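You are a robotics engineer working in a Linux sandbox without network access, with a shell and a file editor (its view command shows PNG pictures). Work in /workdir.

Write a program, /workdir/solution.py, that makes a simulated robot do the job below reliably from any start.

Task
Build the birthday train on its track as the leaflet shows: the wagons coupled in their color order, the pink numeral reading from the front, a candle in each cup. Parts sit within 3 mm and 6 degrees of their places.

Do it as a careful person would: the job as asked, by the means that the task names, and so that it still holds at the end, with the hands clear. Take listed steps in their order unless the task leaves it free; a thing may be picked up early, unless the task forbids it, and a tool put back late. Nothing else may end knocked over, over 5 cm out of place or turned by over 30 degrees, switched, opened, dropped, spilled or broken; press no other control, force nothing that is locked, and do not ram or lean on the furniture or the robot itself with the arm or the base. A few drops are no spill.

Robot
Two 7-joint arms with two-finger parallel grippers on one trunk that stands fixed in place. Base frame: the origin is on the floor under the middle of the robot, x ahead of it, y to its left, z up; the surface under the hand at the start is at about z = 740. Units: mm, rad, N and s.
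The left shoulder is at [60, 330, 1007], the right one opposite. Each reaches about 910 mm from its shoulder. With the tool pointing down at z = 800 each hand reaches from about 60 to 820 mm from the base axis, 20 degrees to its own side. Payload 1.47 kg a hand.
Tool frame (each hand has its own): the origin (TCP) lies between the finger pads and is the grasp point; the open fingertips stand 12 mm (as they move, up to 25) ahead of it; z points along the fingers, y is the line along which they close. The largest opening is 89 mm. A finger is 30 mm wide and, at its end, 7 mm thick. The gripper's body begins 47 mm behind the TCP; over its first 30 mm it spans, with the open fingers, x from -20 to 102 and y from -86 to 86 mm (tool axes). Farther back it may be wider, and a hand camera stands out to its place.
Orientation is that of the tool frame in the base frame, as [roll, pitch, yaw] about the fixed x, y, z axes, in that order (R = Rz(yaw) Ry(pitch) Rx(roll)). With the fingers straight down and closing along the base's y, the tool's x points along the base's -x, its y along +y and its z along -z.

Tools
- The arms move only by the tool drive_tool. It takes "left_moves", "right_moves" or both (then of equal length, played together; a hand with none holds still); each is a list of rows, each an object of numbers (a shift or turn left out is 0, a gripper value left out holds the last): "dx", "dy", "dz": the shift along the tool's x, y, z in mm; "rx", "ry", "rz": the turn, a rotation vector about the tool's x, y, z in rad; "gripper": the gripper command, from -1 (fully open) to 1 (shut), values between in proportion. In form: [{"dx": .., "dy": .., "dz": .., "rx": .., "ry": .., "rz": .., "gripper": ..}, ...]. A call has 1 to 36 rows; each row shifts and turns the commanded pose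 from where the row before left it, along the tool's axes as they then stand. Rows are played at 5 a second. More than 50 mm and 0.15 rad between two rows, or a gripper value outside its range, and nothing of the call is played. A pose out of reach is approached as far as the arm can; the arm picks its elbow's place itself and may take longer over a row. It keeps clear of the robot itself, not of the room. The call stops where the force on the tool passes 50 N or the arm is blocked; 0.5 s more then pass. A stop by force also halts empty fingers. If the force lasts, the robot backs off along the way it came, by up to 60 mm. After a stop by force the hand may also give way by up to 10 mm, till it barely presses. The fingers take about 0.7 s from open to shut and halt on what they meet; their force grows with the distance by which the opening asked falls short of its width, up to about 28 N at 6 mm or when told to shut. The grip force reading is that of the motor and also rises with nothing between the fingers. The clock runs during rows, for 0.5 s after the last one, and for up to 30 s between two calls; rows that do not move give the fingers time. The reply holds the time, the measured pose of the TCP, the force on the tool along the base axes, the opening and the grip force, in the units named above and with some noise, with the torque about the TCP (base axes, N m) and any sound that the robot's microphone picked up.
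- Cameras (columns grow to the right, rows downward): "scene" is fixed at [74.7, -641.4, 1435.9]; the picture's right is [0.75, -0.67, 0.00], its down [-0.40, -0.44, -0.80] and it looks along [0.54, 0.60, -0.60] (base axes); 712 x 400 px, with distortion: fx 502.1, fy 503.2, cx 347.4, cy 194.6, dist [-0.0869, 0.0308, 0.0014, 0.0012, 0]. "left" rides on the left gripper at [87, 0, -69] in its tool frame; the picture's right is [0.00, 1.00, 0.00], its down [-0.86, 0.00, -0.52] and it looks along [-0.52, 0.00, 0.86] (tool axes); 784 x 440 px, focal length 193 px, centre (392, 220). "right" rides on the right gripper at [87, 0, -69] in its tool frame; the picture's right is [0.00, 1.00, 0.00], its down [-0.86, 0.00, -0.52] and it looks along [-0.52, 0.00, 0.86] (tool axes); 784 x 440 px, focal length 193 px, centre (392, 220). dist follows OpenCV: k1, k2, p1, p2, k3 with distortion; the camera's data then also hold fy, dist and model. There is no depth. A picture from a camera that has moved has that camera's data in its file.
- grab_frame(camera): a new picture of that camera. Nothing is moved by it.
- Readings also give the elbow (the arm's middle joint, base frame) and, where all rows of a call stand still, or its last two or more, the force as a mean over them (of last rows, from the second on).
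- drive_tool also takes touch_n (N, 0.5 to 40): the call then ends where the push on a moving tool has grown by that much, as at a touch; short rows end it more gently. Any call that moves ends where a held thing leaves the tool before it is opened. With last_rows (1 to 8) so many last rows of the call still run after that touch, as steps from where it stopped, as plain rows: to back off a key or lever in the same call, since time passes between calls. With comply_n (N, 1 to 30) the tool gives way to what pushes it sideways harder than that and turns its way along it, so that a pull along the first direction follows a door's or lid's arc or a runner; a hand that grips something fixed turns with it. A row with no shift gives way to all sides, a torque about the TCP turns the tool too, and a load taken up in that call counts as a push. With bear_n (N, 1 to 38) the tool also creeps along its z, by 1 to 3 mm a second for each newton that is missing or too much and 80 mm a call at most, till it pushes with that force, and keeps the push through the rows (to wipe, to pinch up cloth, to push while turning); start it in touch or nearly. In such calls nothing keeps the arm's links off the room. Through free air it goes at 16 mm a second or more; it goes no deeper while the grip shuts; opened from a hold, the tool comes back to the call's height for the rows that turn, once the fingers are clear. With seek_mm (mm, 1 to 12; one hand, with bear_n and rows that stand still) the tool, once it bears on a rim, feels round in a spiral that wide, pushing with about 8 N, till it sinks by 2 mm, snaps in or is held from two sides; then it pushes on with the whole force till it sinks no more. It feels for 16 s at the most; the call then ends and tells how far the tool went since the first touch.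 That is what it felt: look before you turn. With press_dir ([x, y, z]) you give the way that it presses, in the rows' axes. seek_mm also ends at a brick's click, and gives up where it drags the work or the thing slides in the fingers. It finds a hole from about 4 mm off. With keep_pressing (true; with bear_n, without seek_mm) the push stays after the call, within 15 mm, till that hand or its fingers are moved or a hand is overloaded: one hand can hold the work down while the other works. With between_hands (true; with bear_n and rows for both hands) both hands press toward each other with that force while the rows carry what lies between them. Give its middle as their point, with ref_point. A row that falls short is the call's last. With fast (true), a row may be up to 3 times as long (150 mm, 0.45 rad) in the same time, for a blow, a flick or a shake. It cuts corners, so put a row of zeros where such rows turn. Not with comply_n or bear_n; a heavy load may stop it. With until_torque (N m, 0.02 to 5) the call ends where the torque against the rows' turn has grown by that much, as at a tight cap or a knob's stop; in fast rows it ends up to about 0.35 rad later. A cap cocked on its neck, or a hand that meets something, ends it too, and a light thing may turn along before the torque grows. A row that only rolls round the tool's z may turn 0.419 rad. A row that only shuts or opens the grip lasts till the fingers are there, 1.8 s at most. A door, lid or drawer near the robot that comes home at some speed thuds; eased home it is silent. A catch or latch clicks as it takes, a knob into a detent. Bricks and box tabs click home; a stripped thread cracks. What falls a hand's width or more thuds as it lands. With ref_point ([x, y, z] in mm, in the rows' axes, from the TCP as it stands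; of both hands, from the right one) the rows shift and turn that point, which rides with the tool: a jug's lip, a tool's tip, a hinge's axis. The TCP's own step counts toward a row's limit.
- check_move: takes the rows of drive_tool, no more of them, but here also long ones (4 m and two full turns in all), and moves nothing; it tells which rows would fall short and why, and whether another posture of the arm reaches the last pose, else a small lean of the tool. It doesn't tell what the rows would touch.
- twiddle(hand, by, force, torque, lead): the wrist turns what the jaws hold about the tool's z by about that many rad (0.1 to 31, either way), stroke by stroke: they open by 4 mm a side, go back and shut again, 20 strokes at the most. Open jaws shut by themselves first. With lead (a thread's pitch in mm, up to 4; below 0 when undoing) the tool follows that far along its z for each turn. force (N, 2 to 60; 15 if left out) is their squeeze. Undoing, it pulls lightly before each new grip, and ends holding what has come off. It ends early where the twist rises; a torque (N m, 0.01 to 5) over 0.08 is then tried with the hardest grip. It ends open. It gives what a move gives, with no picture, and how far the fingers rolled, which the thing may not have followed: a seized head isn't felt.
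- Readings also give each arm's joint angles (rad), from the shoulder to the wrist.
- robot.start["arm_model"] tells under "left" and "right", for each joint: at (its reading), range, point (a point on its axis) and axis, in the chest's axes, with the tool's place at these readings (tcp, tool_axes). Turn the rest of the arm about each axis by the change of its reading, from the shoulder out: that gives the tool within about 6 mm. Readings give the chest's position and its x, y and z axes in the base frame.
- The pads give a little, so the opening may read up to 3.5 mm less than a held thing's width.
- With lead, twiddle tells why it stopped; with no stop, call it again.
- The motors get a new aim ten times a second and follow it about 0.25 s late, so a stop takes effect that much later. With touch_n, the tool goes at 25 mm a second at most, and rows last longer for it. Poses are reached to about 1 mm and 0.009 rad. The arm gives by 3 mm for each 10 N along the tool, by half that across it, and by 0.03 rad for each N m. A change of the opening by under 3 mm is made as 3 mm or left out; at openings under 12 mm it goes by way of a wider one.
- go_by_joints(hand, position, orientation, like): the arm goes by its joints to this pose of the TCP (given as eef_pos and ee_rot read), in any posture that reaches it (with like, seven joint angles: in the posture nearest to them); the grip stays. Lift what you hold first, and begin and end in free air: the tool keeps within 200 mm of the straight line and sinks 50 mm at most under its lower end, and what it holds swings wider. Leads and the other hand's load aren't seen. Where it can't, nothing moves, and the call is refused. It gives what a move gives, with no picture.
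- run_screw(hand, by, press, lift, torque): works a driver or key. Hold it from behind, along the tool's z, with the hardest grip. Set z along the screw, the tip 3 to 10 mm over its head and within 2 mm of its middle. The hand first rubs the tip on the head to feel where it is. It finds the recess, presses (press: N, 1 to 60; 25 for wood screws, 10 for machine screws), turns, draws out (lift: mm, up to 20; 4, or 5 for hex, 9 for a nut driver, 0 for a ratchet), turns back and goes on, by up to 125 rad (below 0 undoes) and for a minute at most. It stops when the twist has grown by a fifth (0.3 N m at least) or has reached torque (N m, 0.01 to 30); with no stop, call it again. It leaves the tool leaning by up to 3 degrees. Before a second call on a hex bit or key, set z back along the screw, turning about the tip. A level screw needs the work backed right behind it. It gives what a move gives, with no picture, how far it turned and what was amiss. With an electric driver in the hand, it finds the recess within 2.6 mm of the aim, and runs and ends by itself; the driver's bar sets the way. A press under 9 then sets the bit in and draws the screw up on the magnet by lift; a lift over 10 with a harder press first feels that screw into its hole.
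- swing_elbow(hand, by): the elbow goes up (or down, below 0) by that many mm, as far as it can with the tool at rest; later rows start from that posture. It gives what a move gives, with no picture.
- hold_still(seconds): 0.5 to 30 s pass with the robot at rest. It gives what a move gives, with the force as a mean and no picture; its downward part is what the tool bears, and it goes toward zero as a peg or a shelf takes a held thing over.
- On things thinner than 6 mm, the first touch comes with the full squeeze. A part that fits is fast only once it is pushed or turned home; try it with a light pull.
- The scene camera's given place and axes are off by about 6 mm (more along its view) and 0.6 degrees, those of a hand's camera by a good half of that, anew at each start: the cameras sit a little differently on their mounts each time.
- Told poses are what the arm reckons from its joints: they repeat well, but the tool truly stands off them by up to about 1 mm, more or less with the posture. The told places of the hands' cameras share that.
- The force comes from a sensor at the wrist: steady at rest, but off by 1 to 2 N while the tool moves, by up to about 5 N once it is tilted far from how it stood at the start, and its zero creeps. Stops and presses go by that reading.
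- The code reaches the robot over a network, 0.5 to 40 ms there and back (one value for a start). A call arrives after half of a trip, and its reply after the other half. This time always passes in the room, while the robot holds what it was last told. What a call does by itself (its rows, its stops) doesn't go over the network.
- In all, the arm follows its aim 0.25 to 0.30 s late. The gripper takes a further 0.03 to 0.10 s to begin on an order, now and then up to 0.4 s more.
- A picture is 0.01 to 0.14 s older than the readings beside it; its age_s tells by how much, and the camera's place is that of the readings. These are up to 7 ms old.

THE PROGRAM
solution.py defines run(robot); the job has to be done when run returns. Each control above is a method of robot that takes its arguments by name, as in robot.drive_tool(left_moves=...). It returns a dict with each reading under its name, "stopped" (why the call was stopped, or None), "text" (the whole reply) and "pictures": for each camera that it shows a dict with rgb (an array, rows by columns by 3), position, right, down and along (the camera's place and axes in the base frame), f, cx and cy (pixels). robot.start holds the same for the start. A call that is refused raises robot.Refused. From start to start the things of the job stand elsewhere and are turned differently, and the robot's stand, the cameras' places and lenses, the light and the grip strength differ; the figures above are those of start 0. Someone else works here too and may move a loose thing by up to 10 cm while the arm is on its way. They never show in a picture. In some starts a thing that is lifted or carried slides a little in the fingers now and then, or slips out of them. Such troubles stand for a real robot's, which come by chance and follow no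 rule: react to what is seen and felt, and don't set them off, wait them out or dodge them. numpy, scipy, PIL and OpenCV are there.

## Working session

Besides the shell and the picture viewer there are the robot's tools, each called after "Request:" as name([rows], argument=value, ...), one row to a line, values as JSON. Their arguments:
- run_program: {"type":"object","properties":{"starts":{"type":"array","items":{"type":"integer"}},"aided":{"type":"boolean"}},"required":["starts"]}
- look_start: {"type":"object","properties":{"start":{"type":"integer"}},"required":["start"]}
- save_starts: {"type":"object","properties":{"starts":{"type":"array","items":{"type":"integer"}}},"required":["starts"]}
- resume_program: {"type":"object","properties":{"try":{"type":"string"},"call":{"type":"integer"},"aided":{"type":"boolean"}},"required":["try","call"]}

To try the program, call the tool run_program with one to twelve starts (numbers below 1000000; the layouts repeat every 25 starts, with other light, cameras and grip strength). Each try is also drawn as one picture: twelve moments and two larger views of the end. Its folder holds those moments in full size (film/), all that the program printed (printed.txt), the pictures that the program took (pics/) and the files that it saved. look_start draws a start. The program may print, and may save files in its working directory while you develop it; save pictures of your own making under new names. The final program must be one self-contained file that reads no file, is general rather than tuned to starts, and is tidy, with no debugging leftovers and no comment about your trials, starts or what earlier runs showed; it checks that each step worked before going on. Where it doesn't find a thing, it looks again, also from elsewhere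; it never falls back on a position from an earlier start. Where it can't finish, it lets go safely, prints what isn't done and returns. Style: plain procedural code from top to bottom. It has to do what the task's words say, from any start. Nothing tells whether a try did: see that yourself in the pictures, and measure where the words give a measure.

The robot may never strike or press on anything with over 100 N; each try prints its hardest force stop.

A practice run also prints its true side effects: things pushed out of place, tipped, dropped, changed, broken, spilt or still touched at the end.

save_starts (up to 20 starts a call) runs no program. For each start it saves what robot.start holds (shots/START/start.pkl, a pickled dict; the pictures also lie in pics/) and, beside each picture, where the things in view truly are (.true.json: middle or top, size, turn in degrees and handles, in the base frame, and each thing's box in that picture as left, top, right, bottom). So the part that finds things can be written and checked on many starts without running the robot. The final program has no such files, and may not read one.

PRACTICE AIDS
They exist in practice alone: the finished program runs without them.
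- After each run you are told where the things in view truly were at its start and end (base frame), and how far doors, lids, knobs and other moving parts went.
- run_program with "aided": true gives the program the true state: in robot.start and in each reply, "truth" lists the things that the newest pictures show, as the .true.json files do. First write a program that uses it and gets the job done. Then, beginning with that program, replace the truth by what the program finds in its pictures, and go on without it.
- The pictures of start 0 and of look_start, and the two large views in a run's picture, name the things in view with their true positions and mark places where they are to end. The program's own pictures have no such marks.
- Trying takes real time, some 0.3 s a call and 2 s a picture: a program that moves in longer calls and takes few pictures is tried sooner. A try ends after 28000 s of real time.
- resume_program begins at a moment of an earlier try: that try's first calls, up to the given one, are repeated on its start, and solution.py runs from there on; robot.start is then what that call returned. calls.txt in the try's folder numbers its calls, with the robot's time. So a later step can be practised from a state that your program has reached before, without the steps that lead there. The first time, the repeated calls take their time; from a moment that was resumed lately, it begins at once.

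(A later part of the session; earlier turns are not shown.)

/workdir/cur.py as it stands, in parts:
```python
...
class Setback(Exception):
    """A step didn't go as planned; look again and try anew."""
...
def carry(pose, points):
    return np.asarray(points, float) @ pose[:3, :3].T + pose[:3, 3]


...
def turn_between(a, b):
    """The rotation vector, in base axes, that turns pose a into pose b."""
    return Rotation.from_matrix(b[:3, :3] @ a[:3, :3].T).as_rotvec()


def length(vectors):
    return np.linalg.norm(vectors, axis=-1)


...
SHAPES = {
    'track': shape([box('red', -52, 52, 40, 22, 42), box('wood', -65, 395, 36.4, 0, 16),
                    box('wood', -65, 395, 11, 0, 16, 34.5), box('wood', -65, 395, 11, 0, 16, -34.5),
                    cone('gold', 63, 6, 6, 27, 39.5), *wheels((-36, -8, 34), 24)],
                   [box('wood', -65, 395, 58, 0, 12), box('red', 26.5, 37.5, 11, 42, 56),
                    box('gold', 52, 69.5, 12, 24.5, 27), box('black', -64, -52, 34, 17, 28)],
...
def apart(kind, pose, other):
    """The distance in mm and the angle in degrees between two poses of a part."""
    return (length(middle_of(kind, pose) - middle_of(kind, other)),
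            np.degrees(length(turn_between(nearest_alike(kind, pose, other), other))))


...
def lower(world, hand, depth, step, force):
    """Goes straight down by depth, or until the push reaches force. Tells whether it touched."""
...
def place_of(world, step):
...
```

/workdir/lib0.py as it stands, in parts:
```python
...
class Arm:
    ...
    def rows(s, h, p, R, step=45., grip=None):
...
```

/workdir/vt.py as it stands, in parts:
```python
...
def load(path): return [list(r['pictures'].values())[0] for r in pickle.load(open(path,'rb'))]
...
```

```bash
cd /workdir && cat src/g_plan.py src/h_find.py
```

```text
# ---------------------------------------------------------------- choosing hand and grasp

# Where the pads take a part: the turn of the closing line from the part's y, the width there,
# the point between the pads, how far the fingertips reach past it, and a cost.
GRIPS = {'boiler': [(0, 32, (0, 0, 25), 8, 0)], 'cab': [(0, 40, (0, 0, 44.5), 10.5, 0)],
         'stack': [(0, 25, (0, 0, 27), 8, 0)], 'cup': [(0, 22, (0, 0, 15.5), 4.3, 0)],
         'candle': [(0, 12, (0, 0, 52), 10, 0)],
         'numeral': [(0, 12, (3, 0, 40), 10, 0), (90, 40, (0, 0, 27.5), 8, 0.5)],
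         **{kind: [(0, 40, (0, 0, 26), 4.5, 0)] for kind in WAGONS}}
# That point's offset from the pad's middle line, a limit to the fingertips' reach past it, and a cost.
PAD_PLACES = [(0, 99, 0), (7, 99, 0.5), (-7, 99, 0.5), (0, 3, 0.8), (7, 3, 1.0), (-7, 3, 1.0),
              (12.5, 3, 1.6), (-12.5, 3, 1.6)]
PITCHES = [quarter + angle for quarter in range(0, 360, 90) for angle in (0, 10, 20, 35, 45, 55, 70, 80)]
HOVER = 45.0
SLACK = 9.0


@functools.lru_cache(maxsize=None)
def grasps(kind):
    """The tool's poses in the part's frame at which only the pads meet it, their widths and costs."""
    model, found = SHAPES[kind], []
    for (turn, width, point, depth, cost), pitch, flip, (side, limit, extra) in itertools.product(
            GRIPS[kind], PITCHES, (0, 180), PAD_PLACES):
        tool = (frame(*point, turn, pitch) @ frame(yaw=flip, roll=180)
                @ frame(side, 0, min(depth, limit) - fingertip(width)))
        points = carry(tool, np.vstack(hand_points(width, width + SLACK)))
        points = points[length(points - model['middle']) < model['radius'] + 1]
        outside = points @ model['planes'][:, :3].T - model['planes'][:, 3]
        if (np.maximum.reduceat(outside, model['first'], axis=1) > 0.7).all():
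            found.append((tool, width, cost + extra))
    return tuple(map(np.array, zip(*found)))


def tool_costs(world, maps, hand, tools, widths):
    """How awkward each tool pose is for this hand; infinite where it is out of reach or meets something."""
    costs = np.full(len(tools), np.inf)
    tilt = np.degrees(np.arccos((-tools[:, 2, 2]).clip(-1, 1)))
    index = np.nonzero((tilt < 62) & (abs(tools[:, 2, 1]) < 0.55) & (tools[:, 1, 3] * HANDS[hand] > -330))[0]
    stretch, twist, bend, _ = posture(world['shoulder'][hand], frame(z=HOVER) @ tools[index])
    costs[index] = np.where((stretch < 640) & (stretch > 220) & (abs(twist) < 2.8) & (bend > 0.3),
                            (tilt[index] / 35) ** 2 + 6 * tools[index, 2, 1] ** 2 + np.maximum(stretch - 610, 0) / 40
                            + 2 * np.maximum(abs(twist) - 2.2, 0) + 3 * np.maximum(0.6 - bend, 0), np.inf)
    for banned_hand, banned in world['banned']:
        if banned_hand == hand:
            costs[(length((tools - banned)[:, :3, 3]) < 30) & ((tools * banned)[:, :3, :3].sum((1, 2)) > 2.95)] = np.inf
    for width in set(widths):
        index = np.nonzero(np.isfinite(costs) & (widths == width))[0]
        room = clearance(world, maps, hand, tools[index], width, width + SLACK)
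        costs[index] += np.where(room > 1.2, 0.15 * np.maximum(3 - room, 0), np.inf)
    return costs


def grasp_costs(world, maps, kind, poses):
    """For each hand and grasp: the least cost over these poses of the part, and which pose gives it."""
    tools, widths, _ = grasps(kind)
    everywhere = (np.array(poses)[:, None] @ tools).reshape(-1, 4, 4)
    costs = np.array([tool_costs(world, maps, hand, everywhere, np.tile(widths, len(poses))) for hand in HANDS])
    costs = costs.reshape(2, len(poses), -1)
    return costs.min(1), costs.argmin(1)


def free_spots(world, maps, kind, near):
    """A few open places on the table, close to the points given."""
    bare = (maps['fingers'] == 0) & (cv2.morphologyEx(world['bare'], cv2.MORPH_CLOSE, square(91)) > 0)
    room = cv2.distanceTransform(bare.astype(np.uint8), cv2.DIST_L2, 3)
    spots = np.array(list(itertools.product(range(300, 700, 20), range(-480, 481, 20))), float)
    spare = room[cells(spots)] - SHAPES[kind]['radius']
    costs = sum(length(spots - point[:2]) for point in near) / 500 - np.minimum(spare, 110) / 80
    chosen = []
    for index in np.argsort(costs):
        if spare[index] > 25 and len(chosen) < 6 and all(length(spots[index] - spot) > 110 for spot, _ in chosen):
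            chosen.append((spots[index], costs[index] - costs.min()))
    return chosen


def stopovers(world, maps, kind, pose, goal):
    """Poses in which the part may be set down on its way, with their costs."""
    rests = RESTS[kind][:1] if pose[2, 2] > 0.8 else RESTS[kind]
    return [(resting(kind, rest, yaw, *spot), cost + (rest != (0, 0)))
            for spot, cost in free_spots(world, maps, kind, (pose[:3, 3], goal[:3, 3]))
            for rest in rests for yaw in distinct_yaws(kind, rest, 30)]


def plan_transfer(world, thing, goal):
    """The first leg of the cheapest way to get the part to its goal."""
    kind, pose = thing['kind'], thing['pose']
    maps = obstacle_maps(world, thing)
    tools, widths, grip_costs = grasps(kind)
    sources = look_alikes(kind, pose)
    if kind in (*WAGONS, 'boiler'):
        pivot = frame(*GRIPS[kind][0][2])
        sources += [pose @ pivot @ frame(roll=roll) @ inverse(pivot) for roll in (-20, -13, -7, 7, 13, 20)]
    at_source, source_index = grasp_costs(world, maps, kind, sources)
    places = [goal]
    costs, choices = ([found] for found in grasp_costs(world, maps, kind, look_alikes(kind, goal)))
    onward = np.array(costs)
    if (at_source + costs[0] + grip_costs).min() > 6:
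        extras = [0]
        for place, extra in stopovers(world, maps, kind, pose, goal):
            for column, entry in zip((places, extras, costs, choices),
                                     (place, extra, *grasp_costs(world, maps, kind, look_alikes(kind, place, 30)))):
                column.append(entry)
        costs, remaining = np.array(costs), np.append(0, np.full(len(places) - 1, np.inf))
        for _ in range(4):
            onward = costs + remaining[:, None, None]
            remaining[1:] = ((costs + onward.min(0) + grip_costs).min((1, 2)) + extras + 4)[1:]
    total = at_source + onward.min(0) + grip_costs
    for side, hand in enumerate(HANDS):
        away = length((world['aim'][hand] - home(world, hand))[:3, 3]) > 10
        total[side] += abs(pose[1, 3] + goal[1, 3] - 2 * world['shoulder'][hand][1]) / 2000 - 0.15 * away
    side, grasp = np.unravel_index(total.argmin(), total.shape)
    if not np.isfinite(total[side, grasp]):
        raise Setback('no grasp gets it there')
    place = onward[:, side, grasp].argmin()
    source = sources[source_index[side, grasp]]
    thing['pose'] = nearest_alike(kind, pose, source)
    return dict(hand=list(HANDS)[side], width=widths[grasp], grasp=tools[grasp], final=place == 0,
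                approach=inverse(thing['pose']) @ source @ tools[grasp],
                target=look_alikes(kind, places[place], 30 if place else 15)[choices[place][side, grasp]])


def checked_plan(world, thing, goal):
    """A plan whose whole way the robot confirms."""
    for attempt in range(12):
        plan = plan_transfer(world, thing, goal)
        hand = plan['hand']
        use_hand(world, hand)
        take, give = thing['pose'] @ plan['approach'], plan['target'] @ plan['grasp']
        there = [raised(take, HOVER + 10), take, raised(take, HOVER)]
        if in_reach(world, hand, [*there, raised(give, HOVER + 10), give]):
            return plan
        if length((world['aim'][hand] - home(world, hand))[:3, 3]) > 10 and attempt == 0:
            park(world, hand)
        else:
            world['banned'].append((hand, give if in_reach(world, hand, there) else take))
    raise Setback('no way there is in reach')


# ---------------------------------------------------------------- keeping track of the things

LOOSE = ['purple', 'blue', 'orange', 'boiler', 'cab', 'numeral', 'stack'] + ['cup'] * 4
CANDLE_SEATS = [frame(x, 0, 6) for x in (-75, -25, 25, 75)]
# Survey poses for the left hand, as x, y, heading and lean; the right hand mirrors them.
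SURVEYS = [[(380, 390, 0, 5), (600, 390, 0, 20), (600, 130, 0, 20), (380, 130, 0, 5)],
           [(300, 430, 90, 25), (560, 430, 90, 25), (600, 200, 70, 10), (560, -20, -90, 10), (290, 60, -90, 15)]]
SEEN_WELL = 0.5


def new_thing(kind):
    return dict(kind=kind, pose=None, last_seen=None, step=None, parent=None)


def things_of(world, kind):
    return [thing for thing in world['things'] if thing['kind'] == kind]


def relocate(world, thing, pose):
    """Gives a thing a new pose, and moves along what sits on it."""
    for child in known_things(world):
        if child['parent'] is thing and thing['pose'] is not None:
            relocate(world, child, pose @ inverse(thing['pose']) @ child['pose'])
    thing['pose'] = pose


def survey_pictures(world, hand, stations):
    use_hand(world, hand)
    set_gap(world, hand, 89)
    taken = []
    for x, y, heading, lean in stations:
        pose = hand_pose(x, y * HANDS[hand], TABLE + 260, heading * HANDS[hand], lean)
        try:
            travel(world, hand, pose)
        except Setback:
            continue
        taken.append((world['robot'].grab_frame(camera=hand)['pictures'][hand], tool_pose(world, hand)))
    return taken


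def survey(world, stations):
    """Views of the whole table from both hands. The first ones also calibrate the cameras."""
    views = []
    for hand in reversed(HANDS):
        taken = survey_pictures(world, hand, stations)
        if taken and world['mount_quality'][hand] < 0.8:
            mount, quality = calibrate([picture for picture, _ in taken])
            if quality > world['mount_quality'][hand]:
                world['mount'][hand], world['mount_quality'][hand] = mount, quality
        views += [make_view(picture, tool, world['mount'][hand], 89) for picture, tool in taken]
    world['bare'] |= bare_table(views)
    world['surroundings'] = surroundings(world['bare'], known_things(world))
    return views


def on_table(world, place):
    return world['surroundings'][cells(place)] < 110


def find_missing(world, views, kinds):
    """Searches the views for the things of these kinds whose place isn't known."""
    for kind in dict.fromkeys(kinds):
        missing = [thing for thing in things_of(world, kind) if thing['pose'] is None]
        if missing:
            found = search(views, kind, shapes_of(known_things(world)), lambda place: on_table(world, place))
            for thing, (_, pose) in zip(missing, [result for result in found if result[0] > SEEN_WELL]):
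                thing.update(pose=pose, parent=None)


def take_stock(world, stations):
    """Finds the track, the rack and all loose parts anew."""
    views = survey(world, stations)
    for thing in world['things']:
        if thing['parent'] is None and thing['kind'] in LOOSE + ['candle']:
            thing['pose'] = None
    for kind in ('track', 'rack'):
        thing = things_of(world, kind)[0]
        others = [other for other in known_things(world, thing) if other['kind'] == 'track']
        found = search(views, kind, shapes_of(others), lambda place: on_table(world, place))
        if found and found[0][0] > SEEN_WELL:
            pose = found[0][1]
            if kind == 'rack' and thing['pose'] is None:
                for candle, seat in zip(things_of(world, 'candle'), CANDLE_SEATS):
                    candle.update(pose=pose @ seat, parent=thing)
            elif kind == 'rack' and pose[:3, 0] @ thing['pose'][:3, 0] < 0:
                pose = pose @ frame(yaw=180)
            relocate(world, thing, pose)
    find_missing(world, views, LOOSE + ['candle'])
    world['surroundings'] = surroundings(world['bare'], known_things(world))


def look_around(world, place):
    """Views of a place from a few sides, with the hand that is nearer."""
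    hand = min(HANDS, key=lambda name: length(world['shoulder'][name] - place))
    use_hand(world, hand)
    set_gap(world, hand, 89)
    outward = place[:2] - world['shoulder'][hand][:2]
    spot = world['shoulder'][hand][:2] + unit(outward) * np.clip(length(outward), 300, 640)
    bearing, views = np.degrees(np.arctan2(outward[1], outward[0])), []
    for heading in (bearing - 110, bearing, bearing + 110):
        try:
            travel(world, hand, hand_pose(*spot, TABLE + 160, heading, 12))
        except Setback:
            continue
        views.append(look(world, hand))
    return views


def find_again(world, thing):
    """Looks for a lost part: where it was last, then all over the table, then from other sides."""
    if thing['last_seen'] is not None:
        find_missing(world, look_around(world, thing['last_seen']), [thing['kind']])
    for stations in SURVEYS:
        if thing['pose'] is None:
            take_stock(world, stations)
    if thing['pose'] is None:
        raise Setback('it is nowhere to be seen')


def refresh(world, thing, views, spread=None):
    """Fits a thing, after what it sits on, to new views. Tells how well they bear it out."""
    if thing['parent'] is not None:
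        refresh(world, thing['parent'], views)
    if spread is None:
        play_room = 2.0 if thing['parent'] is None else 1.5 if thing['kind'] in WAGONS else 0.7
        spread = (play_room, play_room, 0.7 if thing['parent'] is None else 0.3, 0.05, 0.05,
                  0.4 if thing['kind'] == 'track' else 1.2)
    held = world['held']
    others = shapes_of(known_things(world, thing))
    if held:
        others.append((SHAPES[held['thing']['kind']], views[-1]['tool'] @ held['pose']))
    pose, quality = fit(views, thing['kind'], thing['pose'], spread, others)
    if quality > 0.35:
        relocate(world, thing, nearest_alike(thing['kind'], pose, thing['pose']))
    return quality
```

```bash
cd /workdir && cat src/i_handle.py src/j_task.py; cat vt.py
```

```text
# ---------------------------------------------------------------- picking up and setting down

# How far over its seat a part first meets the rim, peg or pin that takes it.
ENTRY = {'boiler': 8, 'cab': 14, 'stack': 10.5, 'numeral': 10, 'cup': 8, 'candle': 15,
         **dict.fromkeys(WAGONS, 10.2)}
# Where to try when it doesn't go in: along and across the camera's line of sight.
TAPS = [(0, 0), (0, 0), (0.6, 0), (-0.6, 0), (0, 0.5), (0, -0.5), (0, 0), (1.1, 0), (-1.1, 0), (0.6, 0.6),
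        (-0.6, -0.6), (0.6, -0.6), (-0.6, 0.6), (0, 1), (0, -1), (1.7, 0), (-1.7, 0), (0, 0), (1.2, 0.8),
        (-1.2, -0.8), (1.2, -0.8), (-1.2, 0.8), (2.5, 0), (-2.5, 0)]


def lose(thing, reason):
    thing.update(last_seen=thing['pose'][:3, 3], pose=None, parent=None, step=None)
    raise Setback(reason)


def sight(world, thing, view):
    """Finds the part in a view from close above, and gives up the plan if it isn't where it was."""
    kind, before = thing['kind'], thing['pose']
    if thing['parent'] is not None:
        if refresh(world, thing, [view], (1.5, 1.5, 0.7, 2, 2, 2)) < 0.35:
            lose(thing, 'it is no longer there')
        return
    others = shapes_of(known_things(world, thing))
    found = search([view], kind, others, lambda place: length((place - middle_of(kind, before))[:2]) < 45)
    if not found or found[0][0] < SEEN_WELL:
        lose(thing, 'it is no longer there')
    thing['pose'] = nearest_alike(kind, found[0][1], before)
    distance, angle = apart(kind, thing['pose'], before)
    if distance > 10 or angle > 15:
        raise Setback('it lies otherwise than expected')


def pick_up(world, thing, plan):
    kind, hand, width = thing['kind'], plan['hand'], plan['width']
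    maps = obstacle_maps(world, thing)
    take = thing['pose'] @ plan['approach']
    opening = next((width + spare for spare in (26, 18)
                    if clearance(world, maps, hand, take[None], width, width + spare)[0] > 1.2), width + SLACK)
    travel(world, hand, raised(take, HOVER))
    set_gap(world, hand, opening)
    views = [look(world, hand)]
    sight(world, thing, views[0])

    take = thing['pose'] @ plan['approach']
    move(world, hand, raised(take, HOVER - 12))
    touched = lower(world, hand, HOVER - 12, 4, 5)
    if touched and world['aim'][hand][2, 3] - take[2, 3] > 3:
        lose(thing, 'the fingers met something on the way down')
    if touched:
        move(world, hand, raised(world['aim'][hand], 1.5))
    views.append(look(world, hand))
    before = thing['pose']
    tilt = 0.05 if before[2, 2] > 0.999 else 2
    quality = refresh(world, thing, views[1:], (2, 2, 0.3, tilt, tilt, 2))
    if quality < 0.35 or apart(kind, thing['pose'], before)[0] > 3.5:
        lose(thing, 'it was moved')
    refresh(world, thing, views, (1, 1, 0.7, tilt, tilt, 1.5))
    take = thing['pose'] @ plan['approach']
    take = raised(take, world['aim'][hand][2, 3] - take[2, 3])
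    if length((take - world['aim'][hand])[:3, 3]) > 0.8 or length(turn_between(take, world['aim'][hand])) > 0.02:
        move(world, hand, take)

    set_gap(world, hand, 0)
    if not width - 4 < finger_gap(world, hand) < width + 2.5:
        set_gap(world, hand, opening)
        lose(thing, 'the fingers closed on something else')
    in_hand, planned = inverse(tool_pose(world, hand)) @ thing['pose'], inverse(plan['grasp'])
    pivot = carry(in_hand, GRIPS[kind][0][2])
    if kind != 'boiler':
        in_hand = turned(in_hand, turn_between(in_hand, planned) * [1, 0, 1], pivot)
    centring = (carry(planned, GRIPS[kind][0][2]) - pivot)[1]
    world['held'] = dict(thing=thing, hand=hand, width=width, pose=shifted(in_hand, (0, centring, 0)))
    thing.update(pose=None, parent=None, step=None)


def check_grip(world, view):
    """Measures how the part sits in the fingers, in case it has slid."""
    held = world['held']
    kind, tool = held['thing']['kind'], view['tool']
    believed, others = tool @ held['pose'], shapes_of(known_things(world))
    pads = tool @ frame(z=fingertip(held['width']) - 6)
    roll = 4 if kind in ('boiler', 'cab') else 1
    steady, steady_quality = fit([view], kind, believed, (0.3, 0.3, 0.3, roll / 2, 0.5, 0.5), others, pads)
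    slid, slid_quality = fit([view], kind, believed, (2.5, 0.4, 3, roll, 6, 0.7), others, pads)
    held['pose'] = inverse(tool) @ nearest_alike(kind, slid if slid_quality > steady_quality + 0.08 else steady, believed)
    return max(steady_quality, slid_quality)


def hold_at(world, pose):
    """The tool pose that puts the held part at this pose."""
    return pose @ inverse(world['held']['pose'])


def height_left(world, target):
    held = world['held']
    return (tool_pose(world, held['hand']) @ held['pose'] - target)[2, 3]


def let_go(world):
    held = world['held']
    hand, thing = held['hand'], held['thing']
    thing['pose'] = tool_pose(world, hand) @ held['pose']
    world['held'] = None
    set_gap(world, hand, held['width'] + SLACK)
    move(world, hand, raised(world['aim'][hand], HOVER), 12)


def set_down(world, target):
    """Sets the held part on the table."""
    hand, thing = world['held']['hand'], world['held']['thing']
    travel(world, hand, hold_at(world, raised(target, 14)))
    check_grip(world, look(world, hand))
    move(world, hand, hold_at(world, raised(target, 8)))
    lower(world, hand, 16, 1.5, 3)
    let_go(world)
    thing['pose'] = target


def put_away(world):
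    """Sets the held part down on the nearest free spot that suits the present grasp."""
    held = world['held']
    hand, kind = held['hand'], held['thing']['kind']
    maps, now = obstacle_maps(world), world['aim'][hand] @ held['pose']
    places = [(alike, cost + length(turn_between(alike, now)) / 3)
              for place, cost in stopovers(world, maps, kind, now, now) for alike in look_alikes(kind, place)]
    tools = np.array([hold_at(world, place) for place, _ in places]).reshape(-1, 4, 4)
    costs = tool_costs(world, maps, hand, tools, np.full(len(tools), held['width'])) + [cost for _, cost in places]
    for index in np.argsort(costs)[:10]:
        if np.isfinite(costs[index]) and in_reach(world, hand, [raised(tools[index], HOVER), tools[index]]):
            return set_down(world, places[index][0])
    lower(world, hand, world['aim'][hand][2, 3] - TABLE, 3, 3)
    let_go(world)
    held['thing'].update(last_seen=held['thing']['pose'][:3, 3], pose=None)


def seat(world, step, planned):
    """Brings the held part over its place, and feels it in."""
    hand, kind = world['held']['hand'], step['kind']
    entry, support = ENTRY[kind], support_of(world, step)

    def aim_by_eye():
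        view = look(world, hand)
        if refresh(world, support, [view]) < 0.35:
            world['doubt'] = True
            raise Setback('its place is not as expected')
        check_grip(world, view)
        return nearest_alike(kind, place_of(world, step), planned)

    travel(world, hand, hold_at(world, raised(planned, entry + 16)))
    target = aim_by_eye()
    for count, (along, across) in enumerate(TAPS):
        if count % 6 == 0:
            move(world, hand, hold_at(world, raised(target, entry + 6)))
            target = aim_by_eye()
        above = hold_at(world, raised(target, entry + 3)) @ frame(along, across)
        move(world, hand, above)
        lower(world, hand, entry + 7, 1.5, 3)
        if 2.5 < height_left(world, target) < entry - 2:
            lower(world, hand, height_left(world, target) + 3, 1.5, 8)
        if height_left(world, target) < 2.5:
            return
        move(world, hand, raised(world['aim'][hand], entry + 3 - height_left(world, target)))
    raise Setback('it does not go in')


# ---------------------------------------------------------------- the leaflet's steps

def leaflet():
    """Each step: the part, its place, and the earlier step whose part takes it (None for the chassis)."""
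    steps = []

    def add(name, kind, on, x, z):
        steps.append(dict(name=name, kind=kind, on=on, offset=frame(x, 0, z)))
        return steps[-1]

    boiler = add('boiler', 'boiler', None, -19.1, 33.7)
    add('cab', 'cab', None, 32, 42)
    add('smoke stack', 'stack', boiler, -16, 43)
    wagons = [add(f'{kind} wagon', kind, None, 114 + 102 * i, 12) for i, kind in enumerate(WAGONS)]
    add('numeral', 'numeral', wagons[0], 0, 20)
    cups = [add(f'cup {i + 1}', 'cup', wagon_step, x, 22)
            for i, (wagon_step, x) in enumerate(itertools.product(wagons[1:], (-22, 22)))]
    for i, cup in enumerate(cups):
        add(f'candle {i + 1}', 'candle', cup, 0, 5)
    return steps


def part_of(world, step):
    """The thing that this step has put in place, if any."""
    return next((thing for thing in world['things'] if thing['step'] is step), None)


def base_of(world, step):
    return things_of(world, 'track')[0] if step['on'] is None else part_of(world, step['on'])


def support_of(world, step):
    """The thing whose hole, peg or pin takes this step's part."""
    if step['kind'] in WAGONS[1:]:
        return things_of(world, WAGONS[WAGONS.index(step['kind']) - 1])[0]
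    return base_of(world, step)


def place_of(world, step):
    base = base_of(world, step)['pose']
    place = frame(*carry(base, step['offset'][:3, 3]), np.degrees(np.arctan2(base[1, 0], base[0, 0])))
    if step['kind'] in WAGONS[1:]:
        miss = (carry(support_of(world, step)['pose'], (51, 0, 0)) - carry(place, (-51, 0, 0))) * [1, 1, 0]
        place = shifted(place, unit(miss) * max(length(miss) - 0.4, 0))
    return place


def sits_right(world, thing, views):
    """Whether the views show the part in its place."""
    place = place_of(world, thing['step'])
    relocate(world, thing, nearest_alike(thing['kind'], place, thing['pose']))
    quality = refresh(world, thing, views, (1.5, 1.5, 0.7, 2, 2, 2))
    distance, angle = apart(thing['kind'], thing['pose'], place_of(world, thing['step']))
    return quality > 0.35 and distance < 2.8 and angle < 6


def choose_part(world, step):
    """A part for the step: the one found loose on the table before one in the rack, the nearest first."""
    goal = place_of(world, step)[:3, 3]
    spare = [thing for thing in things_of(world, step['kind']) if thing['step'] is None]
    return min(spare, key=lambda thing: (thing['pose'] is not None, thing['parent'] is not None,
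                                         0 if thing['pose'] is None else length(thing['pose'][:3, 3] - goal)))


def work_on(world, step):
    """One leg of a step: takes the part to its place, or to where it can be gripped better."""
    if world['doubt']:
        world['doubt'] = False
        take_stock(world, SURVEYS[0])
    thing = choose_part(world, step)
    if thing['pose'] is None:
        find_again(world, thing)
    plan = checked_plan(world, thing, place_of(world, step))
    pick_up(world, thing, plan)
    if not plan['final']:
        return set_down(world, plan['target'])
    seat(world, step, plan['target'])
    let_go(world)
    thing.update(step=step, parent=base_of(world, step))
    if not sits_right(world, thing, [look(world, plan['hand'])]):
        if not sits_right(world, thing, look_around(world, thing['pose'][:3, 3])):
            lose(thing, 'it does not sit right')


def recover(world):
    """Gets both hands empty and up after a setback."""
    for _ in range(3):
        try:
            if world['held']:
                put_away(world)
            for hand in HANDS:
                if world['aim'][hand][2, 3] < TABLE + 150:
                    move(world, hand, raised(world['aim'][hand], HOVER), 12)
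            return
        except Setback as setback:
            print('  and then:', setback)


def carry_out(world, step):
    world['banned'] = []
    for _ in range(10):
        try:
            work_on(world, step)
        except Setback as setback:
            print(f"{step['name']}: {setback}")
            recover(world)
        if part_of(world, step):
            print(f"{step['name']}: in place")
            return True
    return False


def begin(robot):
    """Sets up what is known, brings the arms into a known posture and finds the things."""
    chest = np.array(robot.start['chest position'])
    world = dict(robot=robot, state=robot.start, held=None, doubt=False, banned=[],
                 things=[new_thing(kind) for kind in ['track', 'rack', *LOOSE] + ['candle'] * 4],
                 shoulder={hand: chest + robot.start['arm_model'][hand]['point'][1] for hand in HANDS},
                 mount=dict.fromkeys(HANDS, CAMERA_MOUNT), mount_quality=dict.fromkeys(HANDS, 0.0),
                 bare=np.zeros(MAP_SIZE, np.uint8), surroundings=np.zeros(MAP_SIZE, np.uint8))
    world['aim'] = {hand: tool_pose(world, hand) for hand in HANDS}
    for hand in [hand for hand in HANDS if not settle_posture(world, hand)]:
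        park(world, hand)
    for stations in SURVEYS:
        if any(thing['pose'] is None for thing in world['things']):
            take_stock(world, stations)
    return world


def run(robot):
    world, steps = begin(robot), leaflet()
    if things_of(world, 'track')[0]['pose'] is not None:
        for step in steps:
            if not carry_out(world, step):
                break
    for hand in HANDS:
        park(world, hand)
    undone = [step['name'] for step in steps if not part_of(world, step)]
    print('Not done: ' + ', '.join(undone) if undone else 'The train is built.')
import cv2, numpy as np, pickle
def tile(ims, n, name):
    h=max(i.shape[0] for i in ims); w=max(i.shape[1] for i in ims)
    ims=[cv2.copyMakeBorder(i,0,h-i.shape[0],0,w-i.shape[1],cv2.BORDER_CONSTANT) for i in ims]
    while len(ims)%n: ims.append(ims[0]*0)
    cv2.imwrite(name,np.vstack([np.hstack(ims[i:i+n]) for i in range(0,len(ims),n)]))
def bgr(p): return np.ascontiguousarray(p['rgb'][:,:,::-1])
def proj(p, X):
    d=np.asarray(X,float)-p['position']
    z=d@p['along']
    return np.stack([p['cx']+p['f']*(d@p['right'])/z, p['cy']+p['f']*(d@p['down'])/z],-1)
def ortho(p, o, u, v, w, h, s):
    "plane view centred on o; u to the right, v up; w,h in mm; s px/mm"
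    a,b=np.meshgrid((np.arange(int(w*s))+.5)/s-w/2, h/2-(np.arange(int(h*s))+.5)/s)
    X=np.array(o,float)+a[...,None]*np.array(u,float)+b[...,None]*np.array(v,float)
    q=proj(p,X).astype(np.float32)-0.5
    return cv2.remap(bgr(p),q[...,0],q[...,1],cv2.INTER_CUBIC)
def crop(p, X, w, h, s, flip=True):
    c=proj(p,X)
    M=np.array([[s,0,w*s/2-s*c[0]],[0,s,h*s/2-s*c[1]]])
    im=cv2.warpAffine(bgr(p),M,(int(w*s),int(h*s)),flags=cv2.INTER_CUBIC)
    return im[::-1,::-1].copy() if flip else im
def load(path): return [list(r['pictures'].values())[0] for r in pickle.load(open(path,'rb'))]
def grid(im, w, h, s, step=10):
    im=im.copy(); ov=im.copy()
    for a in range(-int(w/2)//step*step, int(w/2)+1, step):
        x=int(round((a+w/2)*s)); cv2.line(ov,(x,0),(x,im.shape[0]),(255,255,255),1)
    for b in range(-int(h/2)//step*step, int(h/2)+1, step):
        y=int(round((h/2-b)*s)); cv2.line(ov,(0,y),(im.shape[1],y),(255,255,255),1)
    im=cv2.addWeighted(im,.7,ov,.3,0)
    for a in range(-int(w/2)//step*step, int(w/2)+1, step):
        cv2.putText(im,str(a),(int((a+w/2)*s)+2,12),0,.38,(0,255,255),1)
    for b in range(-int(h/2)//step*step, int(h/2)+1, step):
        cv2.putText(im,str(b),(2,int((h/2-b)*s)-2),0,.38,(0,255,255),1)
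    return im
def og(p,o,u,v,w,h,s): return grid(ortho(p,o,u,v,w,h,s),w,h,s)
def dirn(d): return np.array([np.cos(np.radians(d)),np.sin(np.radians(d)),0])
```

```bash
cd /workdir && cat > trace_tail.py <<'EOF'


# ================= development tracing (not part of the final program) =================
import pickle as _pickle, time as _time, traceback as _tb
_LOG = open('trace.txt', 'w'); _W = {}; _VIEWS = []; _FITS = []; _TRUTH = {}
_NAME = {'train track': 'track', 'engine boiler': 'boiler', 'smoke stack': 'stack', 'engine cab': 'cab', 'purple wagon': 'purple',
         'blue wagon': 'blue', 'orange wagon': 'orange', 'number four': 'numeral', 'candle cup': 'cup', 'birthday candle': 'candle'}
def _T(*a):
    print('%7.1f' % _W.get('clock', 0), *a, file=_LOG, flush=True)
def _P(p):
    if p is None: return 'None'
    e = Rotation.from_matrix(p[:3, :3]).as_euler('xyz', degrees=True)
    return '(%.1f %.1f %.1f | y%.1f p%.1f r%.1f)' % (*p[:3, 3], e[2], e[1], e[0])
def _true(kind, pose):
    c = [t for t in _W.get('truth', []) if _NAME.get(t['name']) == kind]
    if not c or pose is None: return ''
    m = carry(pose, {'track': (165, 0, 0), 'boiler': (-2.5, 0, 26.5)}.get(kind, SHAPES[kind]['middle']))
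    t = min(c, key=lambda t: length(np.array(t['centre']) - m))
    d = m - t['centre']
    return ' TRUE err(%.1f %.1f %.1f) yaw %s' % (*d, t.get('yaw'))
class _Robot:
    def __init__(s, r): s.r = r; s.start = r.start; s.Refused = r.Refused; s.n = 0; _W['truth'] = r.start.get('truth', [])
    def __getattr__(s, name):
        def call(**k):
            s.n += 1
            try: r = getattr(s.r, name)(**k)
            except s.r.Refused as e:
                _T('   #%d %s REFUSED %s' % (s.n, name, e)); raise
            _W['clock'] = r.get('clock', _W.get('clock', 0))
            if r.get('truth'): _W['truth'] = r['truth']
            if name == 'drive_tool':
                h = 'left' if 'left_moves' in k else 'right'; rows = k[h + '_moves']
                _T('   #%d %s %d rows %s -> %s gap %.1f F %s %s' % (s.n, h, len(rows), {a: b for a, b in k.items() if 'moves' not in a} or rows[-1].get('gripper', ''),
                   np.round(r[h + '_eef_pos'], 1), r[h + '_finger_gap'], np.round(r[h + '_force'], 1), r['stopped'] or ''),
                   *[l for l in r['text'].split('\n') if 'sound' in l.lower() or 'heard' in l.lower()])
            elif name == 'check_move': _T('   #%d check: %s' % (s.n, r['text'][:150].replace('\n', ' ')))
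            elif name == 'go_by_joints': _T('   #%d joints %s %s' % (s.n, k['hand'], np.round(r[k['hand'] + '_joint angles'], 2)), r['stopped'] or '')
            else: _T('   #%d %s' % (s.n, name), k)
            return r
        return call
def _wrap(name, after=None, before=None):
    f = globals()[name]
    def g(*a, **k):
        if before: _T(name, before(*a, **k))
        t = _time.process_time()
        r = f(*a, **k)
        if after: _T(' ', name, after(r, *a, **k), '[%.1fs]' % (_time.process_time() - t))
        return r
    globals()[name] = g
def _mv(r, picture, tool, mount, gap):
    r['id'] = len(_VIEWS); _VIEWS.append(1)
    ok, png = cv2.imencode('.png', np.asarray(picture['rgb']))
    _pickle.dump(dict(png=png, f=picture['f'], cx=picture['cx'], cy=picture['cy'], tool=tool, mount=mount, gap=gap, truth=_W.get('truth')), open('view%03d.pkl' % r['id'], 'wb'))
    return 'v%d %s' % (r['id'], _P(tool))
_wrap('make_view', _mv)
def _names(others):
    kinds = {id(m): k for k, m in SHAPES.items()}
    return [(kinds[id(m)], p) for m, p in others]
_fit = fit; _depth = [0]
def fit(views, kind, guess, spread, others=(), about=None):
    r = _fit(views, kind, guess, spread, others, about)
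    if not _depth[0]:
        _FITS.append(dict(views=[v['id'] for v in views], kind=kind, guess=guess, spread=spread, others=_names(others), about=about, result=r))
        d = r[0][:3, 3] - guess[:3, 3]
        _T('    fit%d %s v%s q%.2f %s moved(%.1f %.1f %.1f) %.1fdeg%s' % (len(_FITS) - 1, kind, [v['id'] for v in views], r[1], _P(r[0]), *d, np.degrees(length(turn_between(guess, r[0]))), _true(kind, r[0])))
    return r
_search = search
def search(views, kind, others, allowed, *a, **k):
    _depth[0] += 1; t = _time.process_time()
    r = _search(views, kind, others, allowed, *a, **k)
    _depth[0] -= 1
    _FITS.append(dict(views=[v['id'] for v in views], kind=kind, others=_names(others), result=r))
    _T('    search%d %s v%s [%.1fs]' % (len(_FITS) - 1, kind, [v['id'] for v in views], _time.process_time() - t))
    for s, p in r[:6]: _T('        %.2f %s%s' % (s, _P(p), _true(kind, p)))
    return r
_wrap('calibrate', lambda r, p: 'q%.2f %s' % (r[1], _P(r[0])))
_wrap('plan_transfer', lambda r, w, t, g: '%s %s final=%s w%s take%s give%s' % (t['kind'], r['hand'], r['final'], r['width'], _P(t['pose'] @ r['approach']), _P(r['target'] @ r['grasp'])))
_wrap('work_on', before=lambda w, s: '========== ' + s['name'])
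for _n in ('pick_up', 'set_down', 'put_away', 'seat', 'let_go', 'take_stock', 'look_around', 'find_again', 'recover'):
    _wrap(_n, before=lambda *a, **k: '')
_wrap('lower', lambda r, w, h, *a, **k: '%s %s' % (r, a))
_wrap('height_left', lambda r, *a: '%.1f' % r)
_wrap('sits_right', lambda r, w, t, *a: '%s %s' % (r, np.round(apart(t['kind'], t['pose'], place_of(w, t['step'])), 1)))
_init = Setback.__init__
def _si(s, *a):
    _T('!!!!! SETBACK', *a); Exception.__init__(s, *a)
Setback.__init__ = _si
_run = run
def run(robot):
    t = _time.time()
    try: _run(_Robot(robot))
    except Exception:
        _T(_tb.format_exc()); print(_tb.format_exc()[-1200:])
    _pickle.dump(_FITS, open('fits.pkl', 'wb'))
    print('clock %.0f real %.0f' % (_W.get('clock', 0), _time.time() - t))
EOF
cat > mk.sh <<'EOF'
#!/bin/bash
# mk.sh [final]
cd /workdir
cat src/*.py > cur.py
if [ "$1" = final ]; then cp cur.py solution.py; else cat cur.py trace_tail.py > solution.py; fi
python3 -m py_compile solution.py && wc -l solution.py
EOF
chmod +x mk.sh; ./mk.sh; python3 - <<'EOF'
import pickle
s=pickle.load(open('/workdir/shots/0/start.pkl','rb'))
print(s.keys()); print(s['arm_model']['left'].keys())
for h in ('left','right'):
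    m=s['arm_model'][h]; print(h, m['point'], m['axis'], m['tool_axes'], m['range'])
EOF
```

```text
1531 solution.py
dict_keys(['stopped', 'text', 'clock', 'left_eef_pos', 'left_ee_rot', 'left_force', 'left_torque', 'left_finger_gap', 'left_grasp_force', 'left_joint angles', 'left_elbow', 'right_eef_pos', 'right_ee_rot', 'right_force', 'right_torque', 'right_finger_gap', 'right_grasp_force', 'right_joint angles', 'right_elbow', 'chest position', 'chest axes', 'pictures', 'arm_model'])
dict_keys(['at', 'range', 'point', 'axis', 'slides', 'tcp', 'tool_axes'])
left [[60.0, 330.0, 0.0], [60.0, 330.0, 0.0], [91.1, 480.4, 249.5], [137.5, 457.3, 257.7], [430.3, 264.2, 240.3], [430.3, 264.2, 240.3], [488.6, 215.4, 143.2]] [[0.0, 0.0, -1.0], [0.9793, -0.2026, 0.0], [-0.1062, -0.5134, -0.8515], [0.4557, 0.736, -0.5006], [-0.7444, 0.6235, 0.2391], [0.6421, 0.7666, 0.0002], [0.0001, -0.0004, 1.0]] [[-1.0, -0.0004, 0.0001], [-0.0004, 1.0, 0.0004], [-0.0001, 0.0004, -1.0]] [[-3.05433, 3.05433], [-2.02458, 2.05949], [-3.05433, 3.05433], [-0.05236, 3.15905], [-3.05433, 3.05433], [-1.65806, 3.10669], [-3.05433, 3.05433]]
right [[60.0, -330.0, 0.0], [60.0, -330.0, 0.0], [0.5, -397.2, 278.9], [40.6, -367.2, 294.7], [318.0, -152.2, 305.7], [318.0, -152.2, 305.7], [377.7, -104.5, 209.0]] [[0.0, 0.0, 1.0], [-0.7486, 0.663, 0.0], [-0.2031, -0.2294, 0.9519], [-0.613, 0.7879, 0.059], [0.768, 0.6117, -0.1896], [-0.6229, 0.7823, 0.0012], [0.0022, 0.0034, -1.0]] [[-1.0, 0.0014, -0.0022], [0.0014, 1.0, 0.0034], [0.0022, 0.0034, -1.0]] [[-3.05433, 3.05433], [-2.02458, 2.05949], [-3.05433, 3.05433], [-0.05236, 3.15905], [-3.05433, 3.05433], [-1.65806, 3.10669], [-3.05433, 3.05433]]
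```

Request:
run_program(starts=[0], aided=true)

```text
start 0: the program ran to its end; ended at 344 s after 192 calls; force stops 0; side effects: none; picture: runs/014_start0/film.png
truly, at the start (base frame, mm): train track middle [528.0, 102.0, 768.0], turned -90.0 degrees; engine boiler middle [616.0, 468.0, 767.0], turned -146.0 degrees; smoke stack middle [481.0, 456.0, 755.0], turned -81.0 degrees; engine cab middle [387.0, 248.0, 763.0], turned -161.0 degrees; purple wagon middle [669.0, 193.0, 755.0], turned 96.0 degrees; blue wagon middle [751.0, 406.0, 755.0], turned -85.0 degrees; orange wagon middle [755.0, 257.0, 755.0], turned -88.0 degrees; number four middle [612.0, -371.0, 772.0], turned 24.0 degrees; candle cup middle [732.0, -25.0, 750.0], turned -101.0 degrees; birthday candle middle [753.0, -105.0, 781.0], turned -110.0 degrees; candle cup middle [671.0, -6.0, 750.0], turned -74.0 degrees; birthday candle middle [737.0, -153.0, 781.0], turned -110.0 degrees; candle cup middle [609.0, -206.0, 750.0], turned -95.0 degrees; birthday candle middle [720.0, -200.0, 781.0], turned -110.0 degrees; candle cup middle [547.0, -270.0, 750.0], turned -71.0 degrees; birthday candle middle [703.0, -247.0, 781.0], turned -110.0 degrees
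truly, at the end (base frame, mm): train track middle [528.0, 102.0, 768.0], turned -90.0 degrees; engine boiler middle [528.0, 288.0, 801.0], turned -90.0 degrees; smoke stack middle [528.0, 301.0, 832.0], turned 171.0 degrees; engine cab middle [528.0, 234.0, 805.0], turned 0.0 degrees; purple wagon middle [529.0, 152.0, 767.0], turned -90.0 degrees; blue wagon middle [863.0, 386.0, 755.0], turned -85.0 degrees; orange wagon middle [755.0, 257.0, 755.0], turned -88.0 degrees; candle cup middle [671.0, -6.0, 750.0], turned -74.0 degrees; candle cup middle [609.0, -206.0, 750.0], turned -95.0 degrees; candle cup middle [547.0, -270.0, 750.0], turned -71.0 degrees; dough tub middle [340.0, 800.0, 773.0], turned 0.0 degrees
boiler: in place
cab: in place
smoke stack: in place
purple wagon: in place
blue wagon: the fingers closed on something else
blue wagon: the fingers closed on something else
blue wagon: the fingers closed on something else
blue wagon: it was moved
blue wagon: the fingers closed on something else
blue wagon: no grasp gets it there
blue wagon: no grasp gets it there
blue wagon: no grasp gets it there
blue wagon: no grasp gets it there
blue wagon: no grasp gets it there
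Not done: blue wagon, orange wagon, numeral, cup 1, cup 2, cup 3, cup 4, candle 1, candle 2, candle 3, candle 4
clock 344 real 407
```

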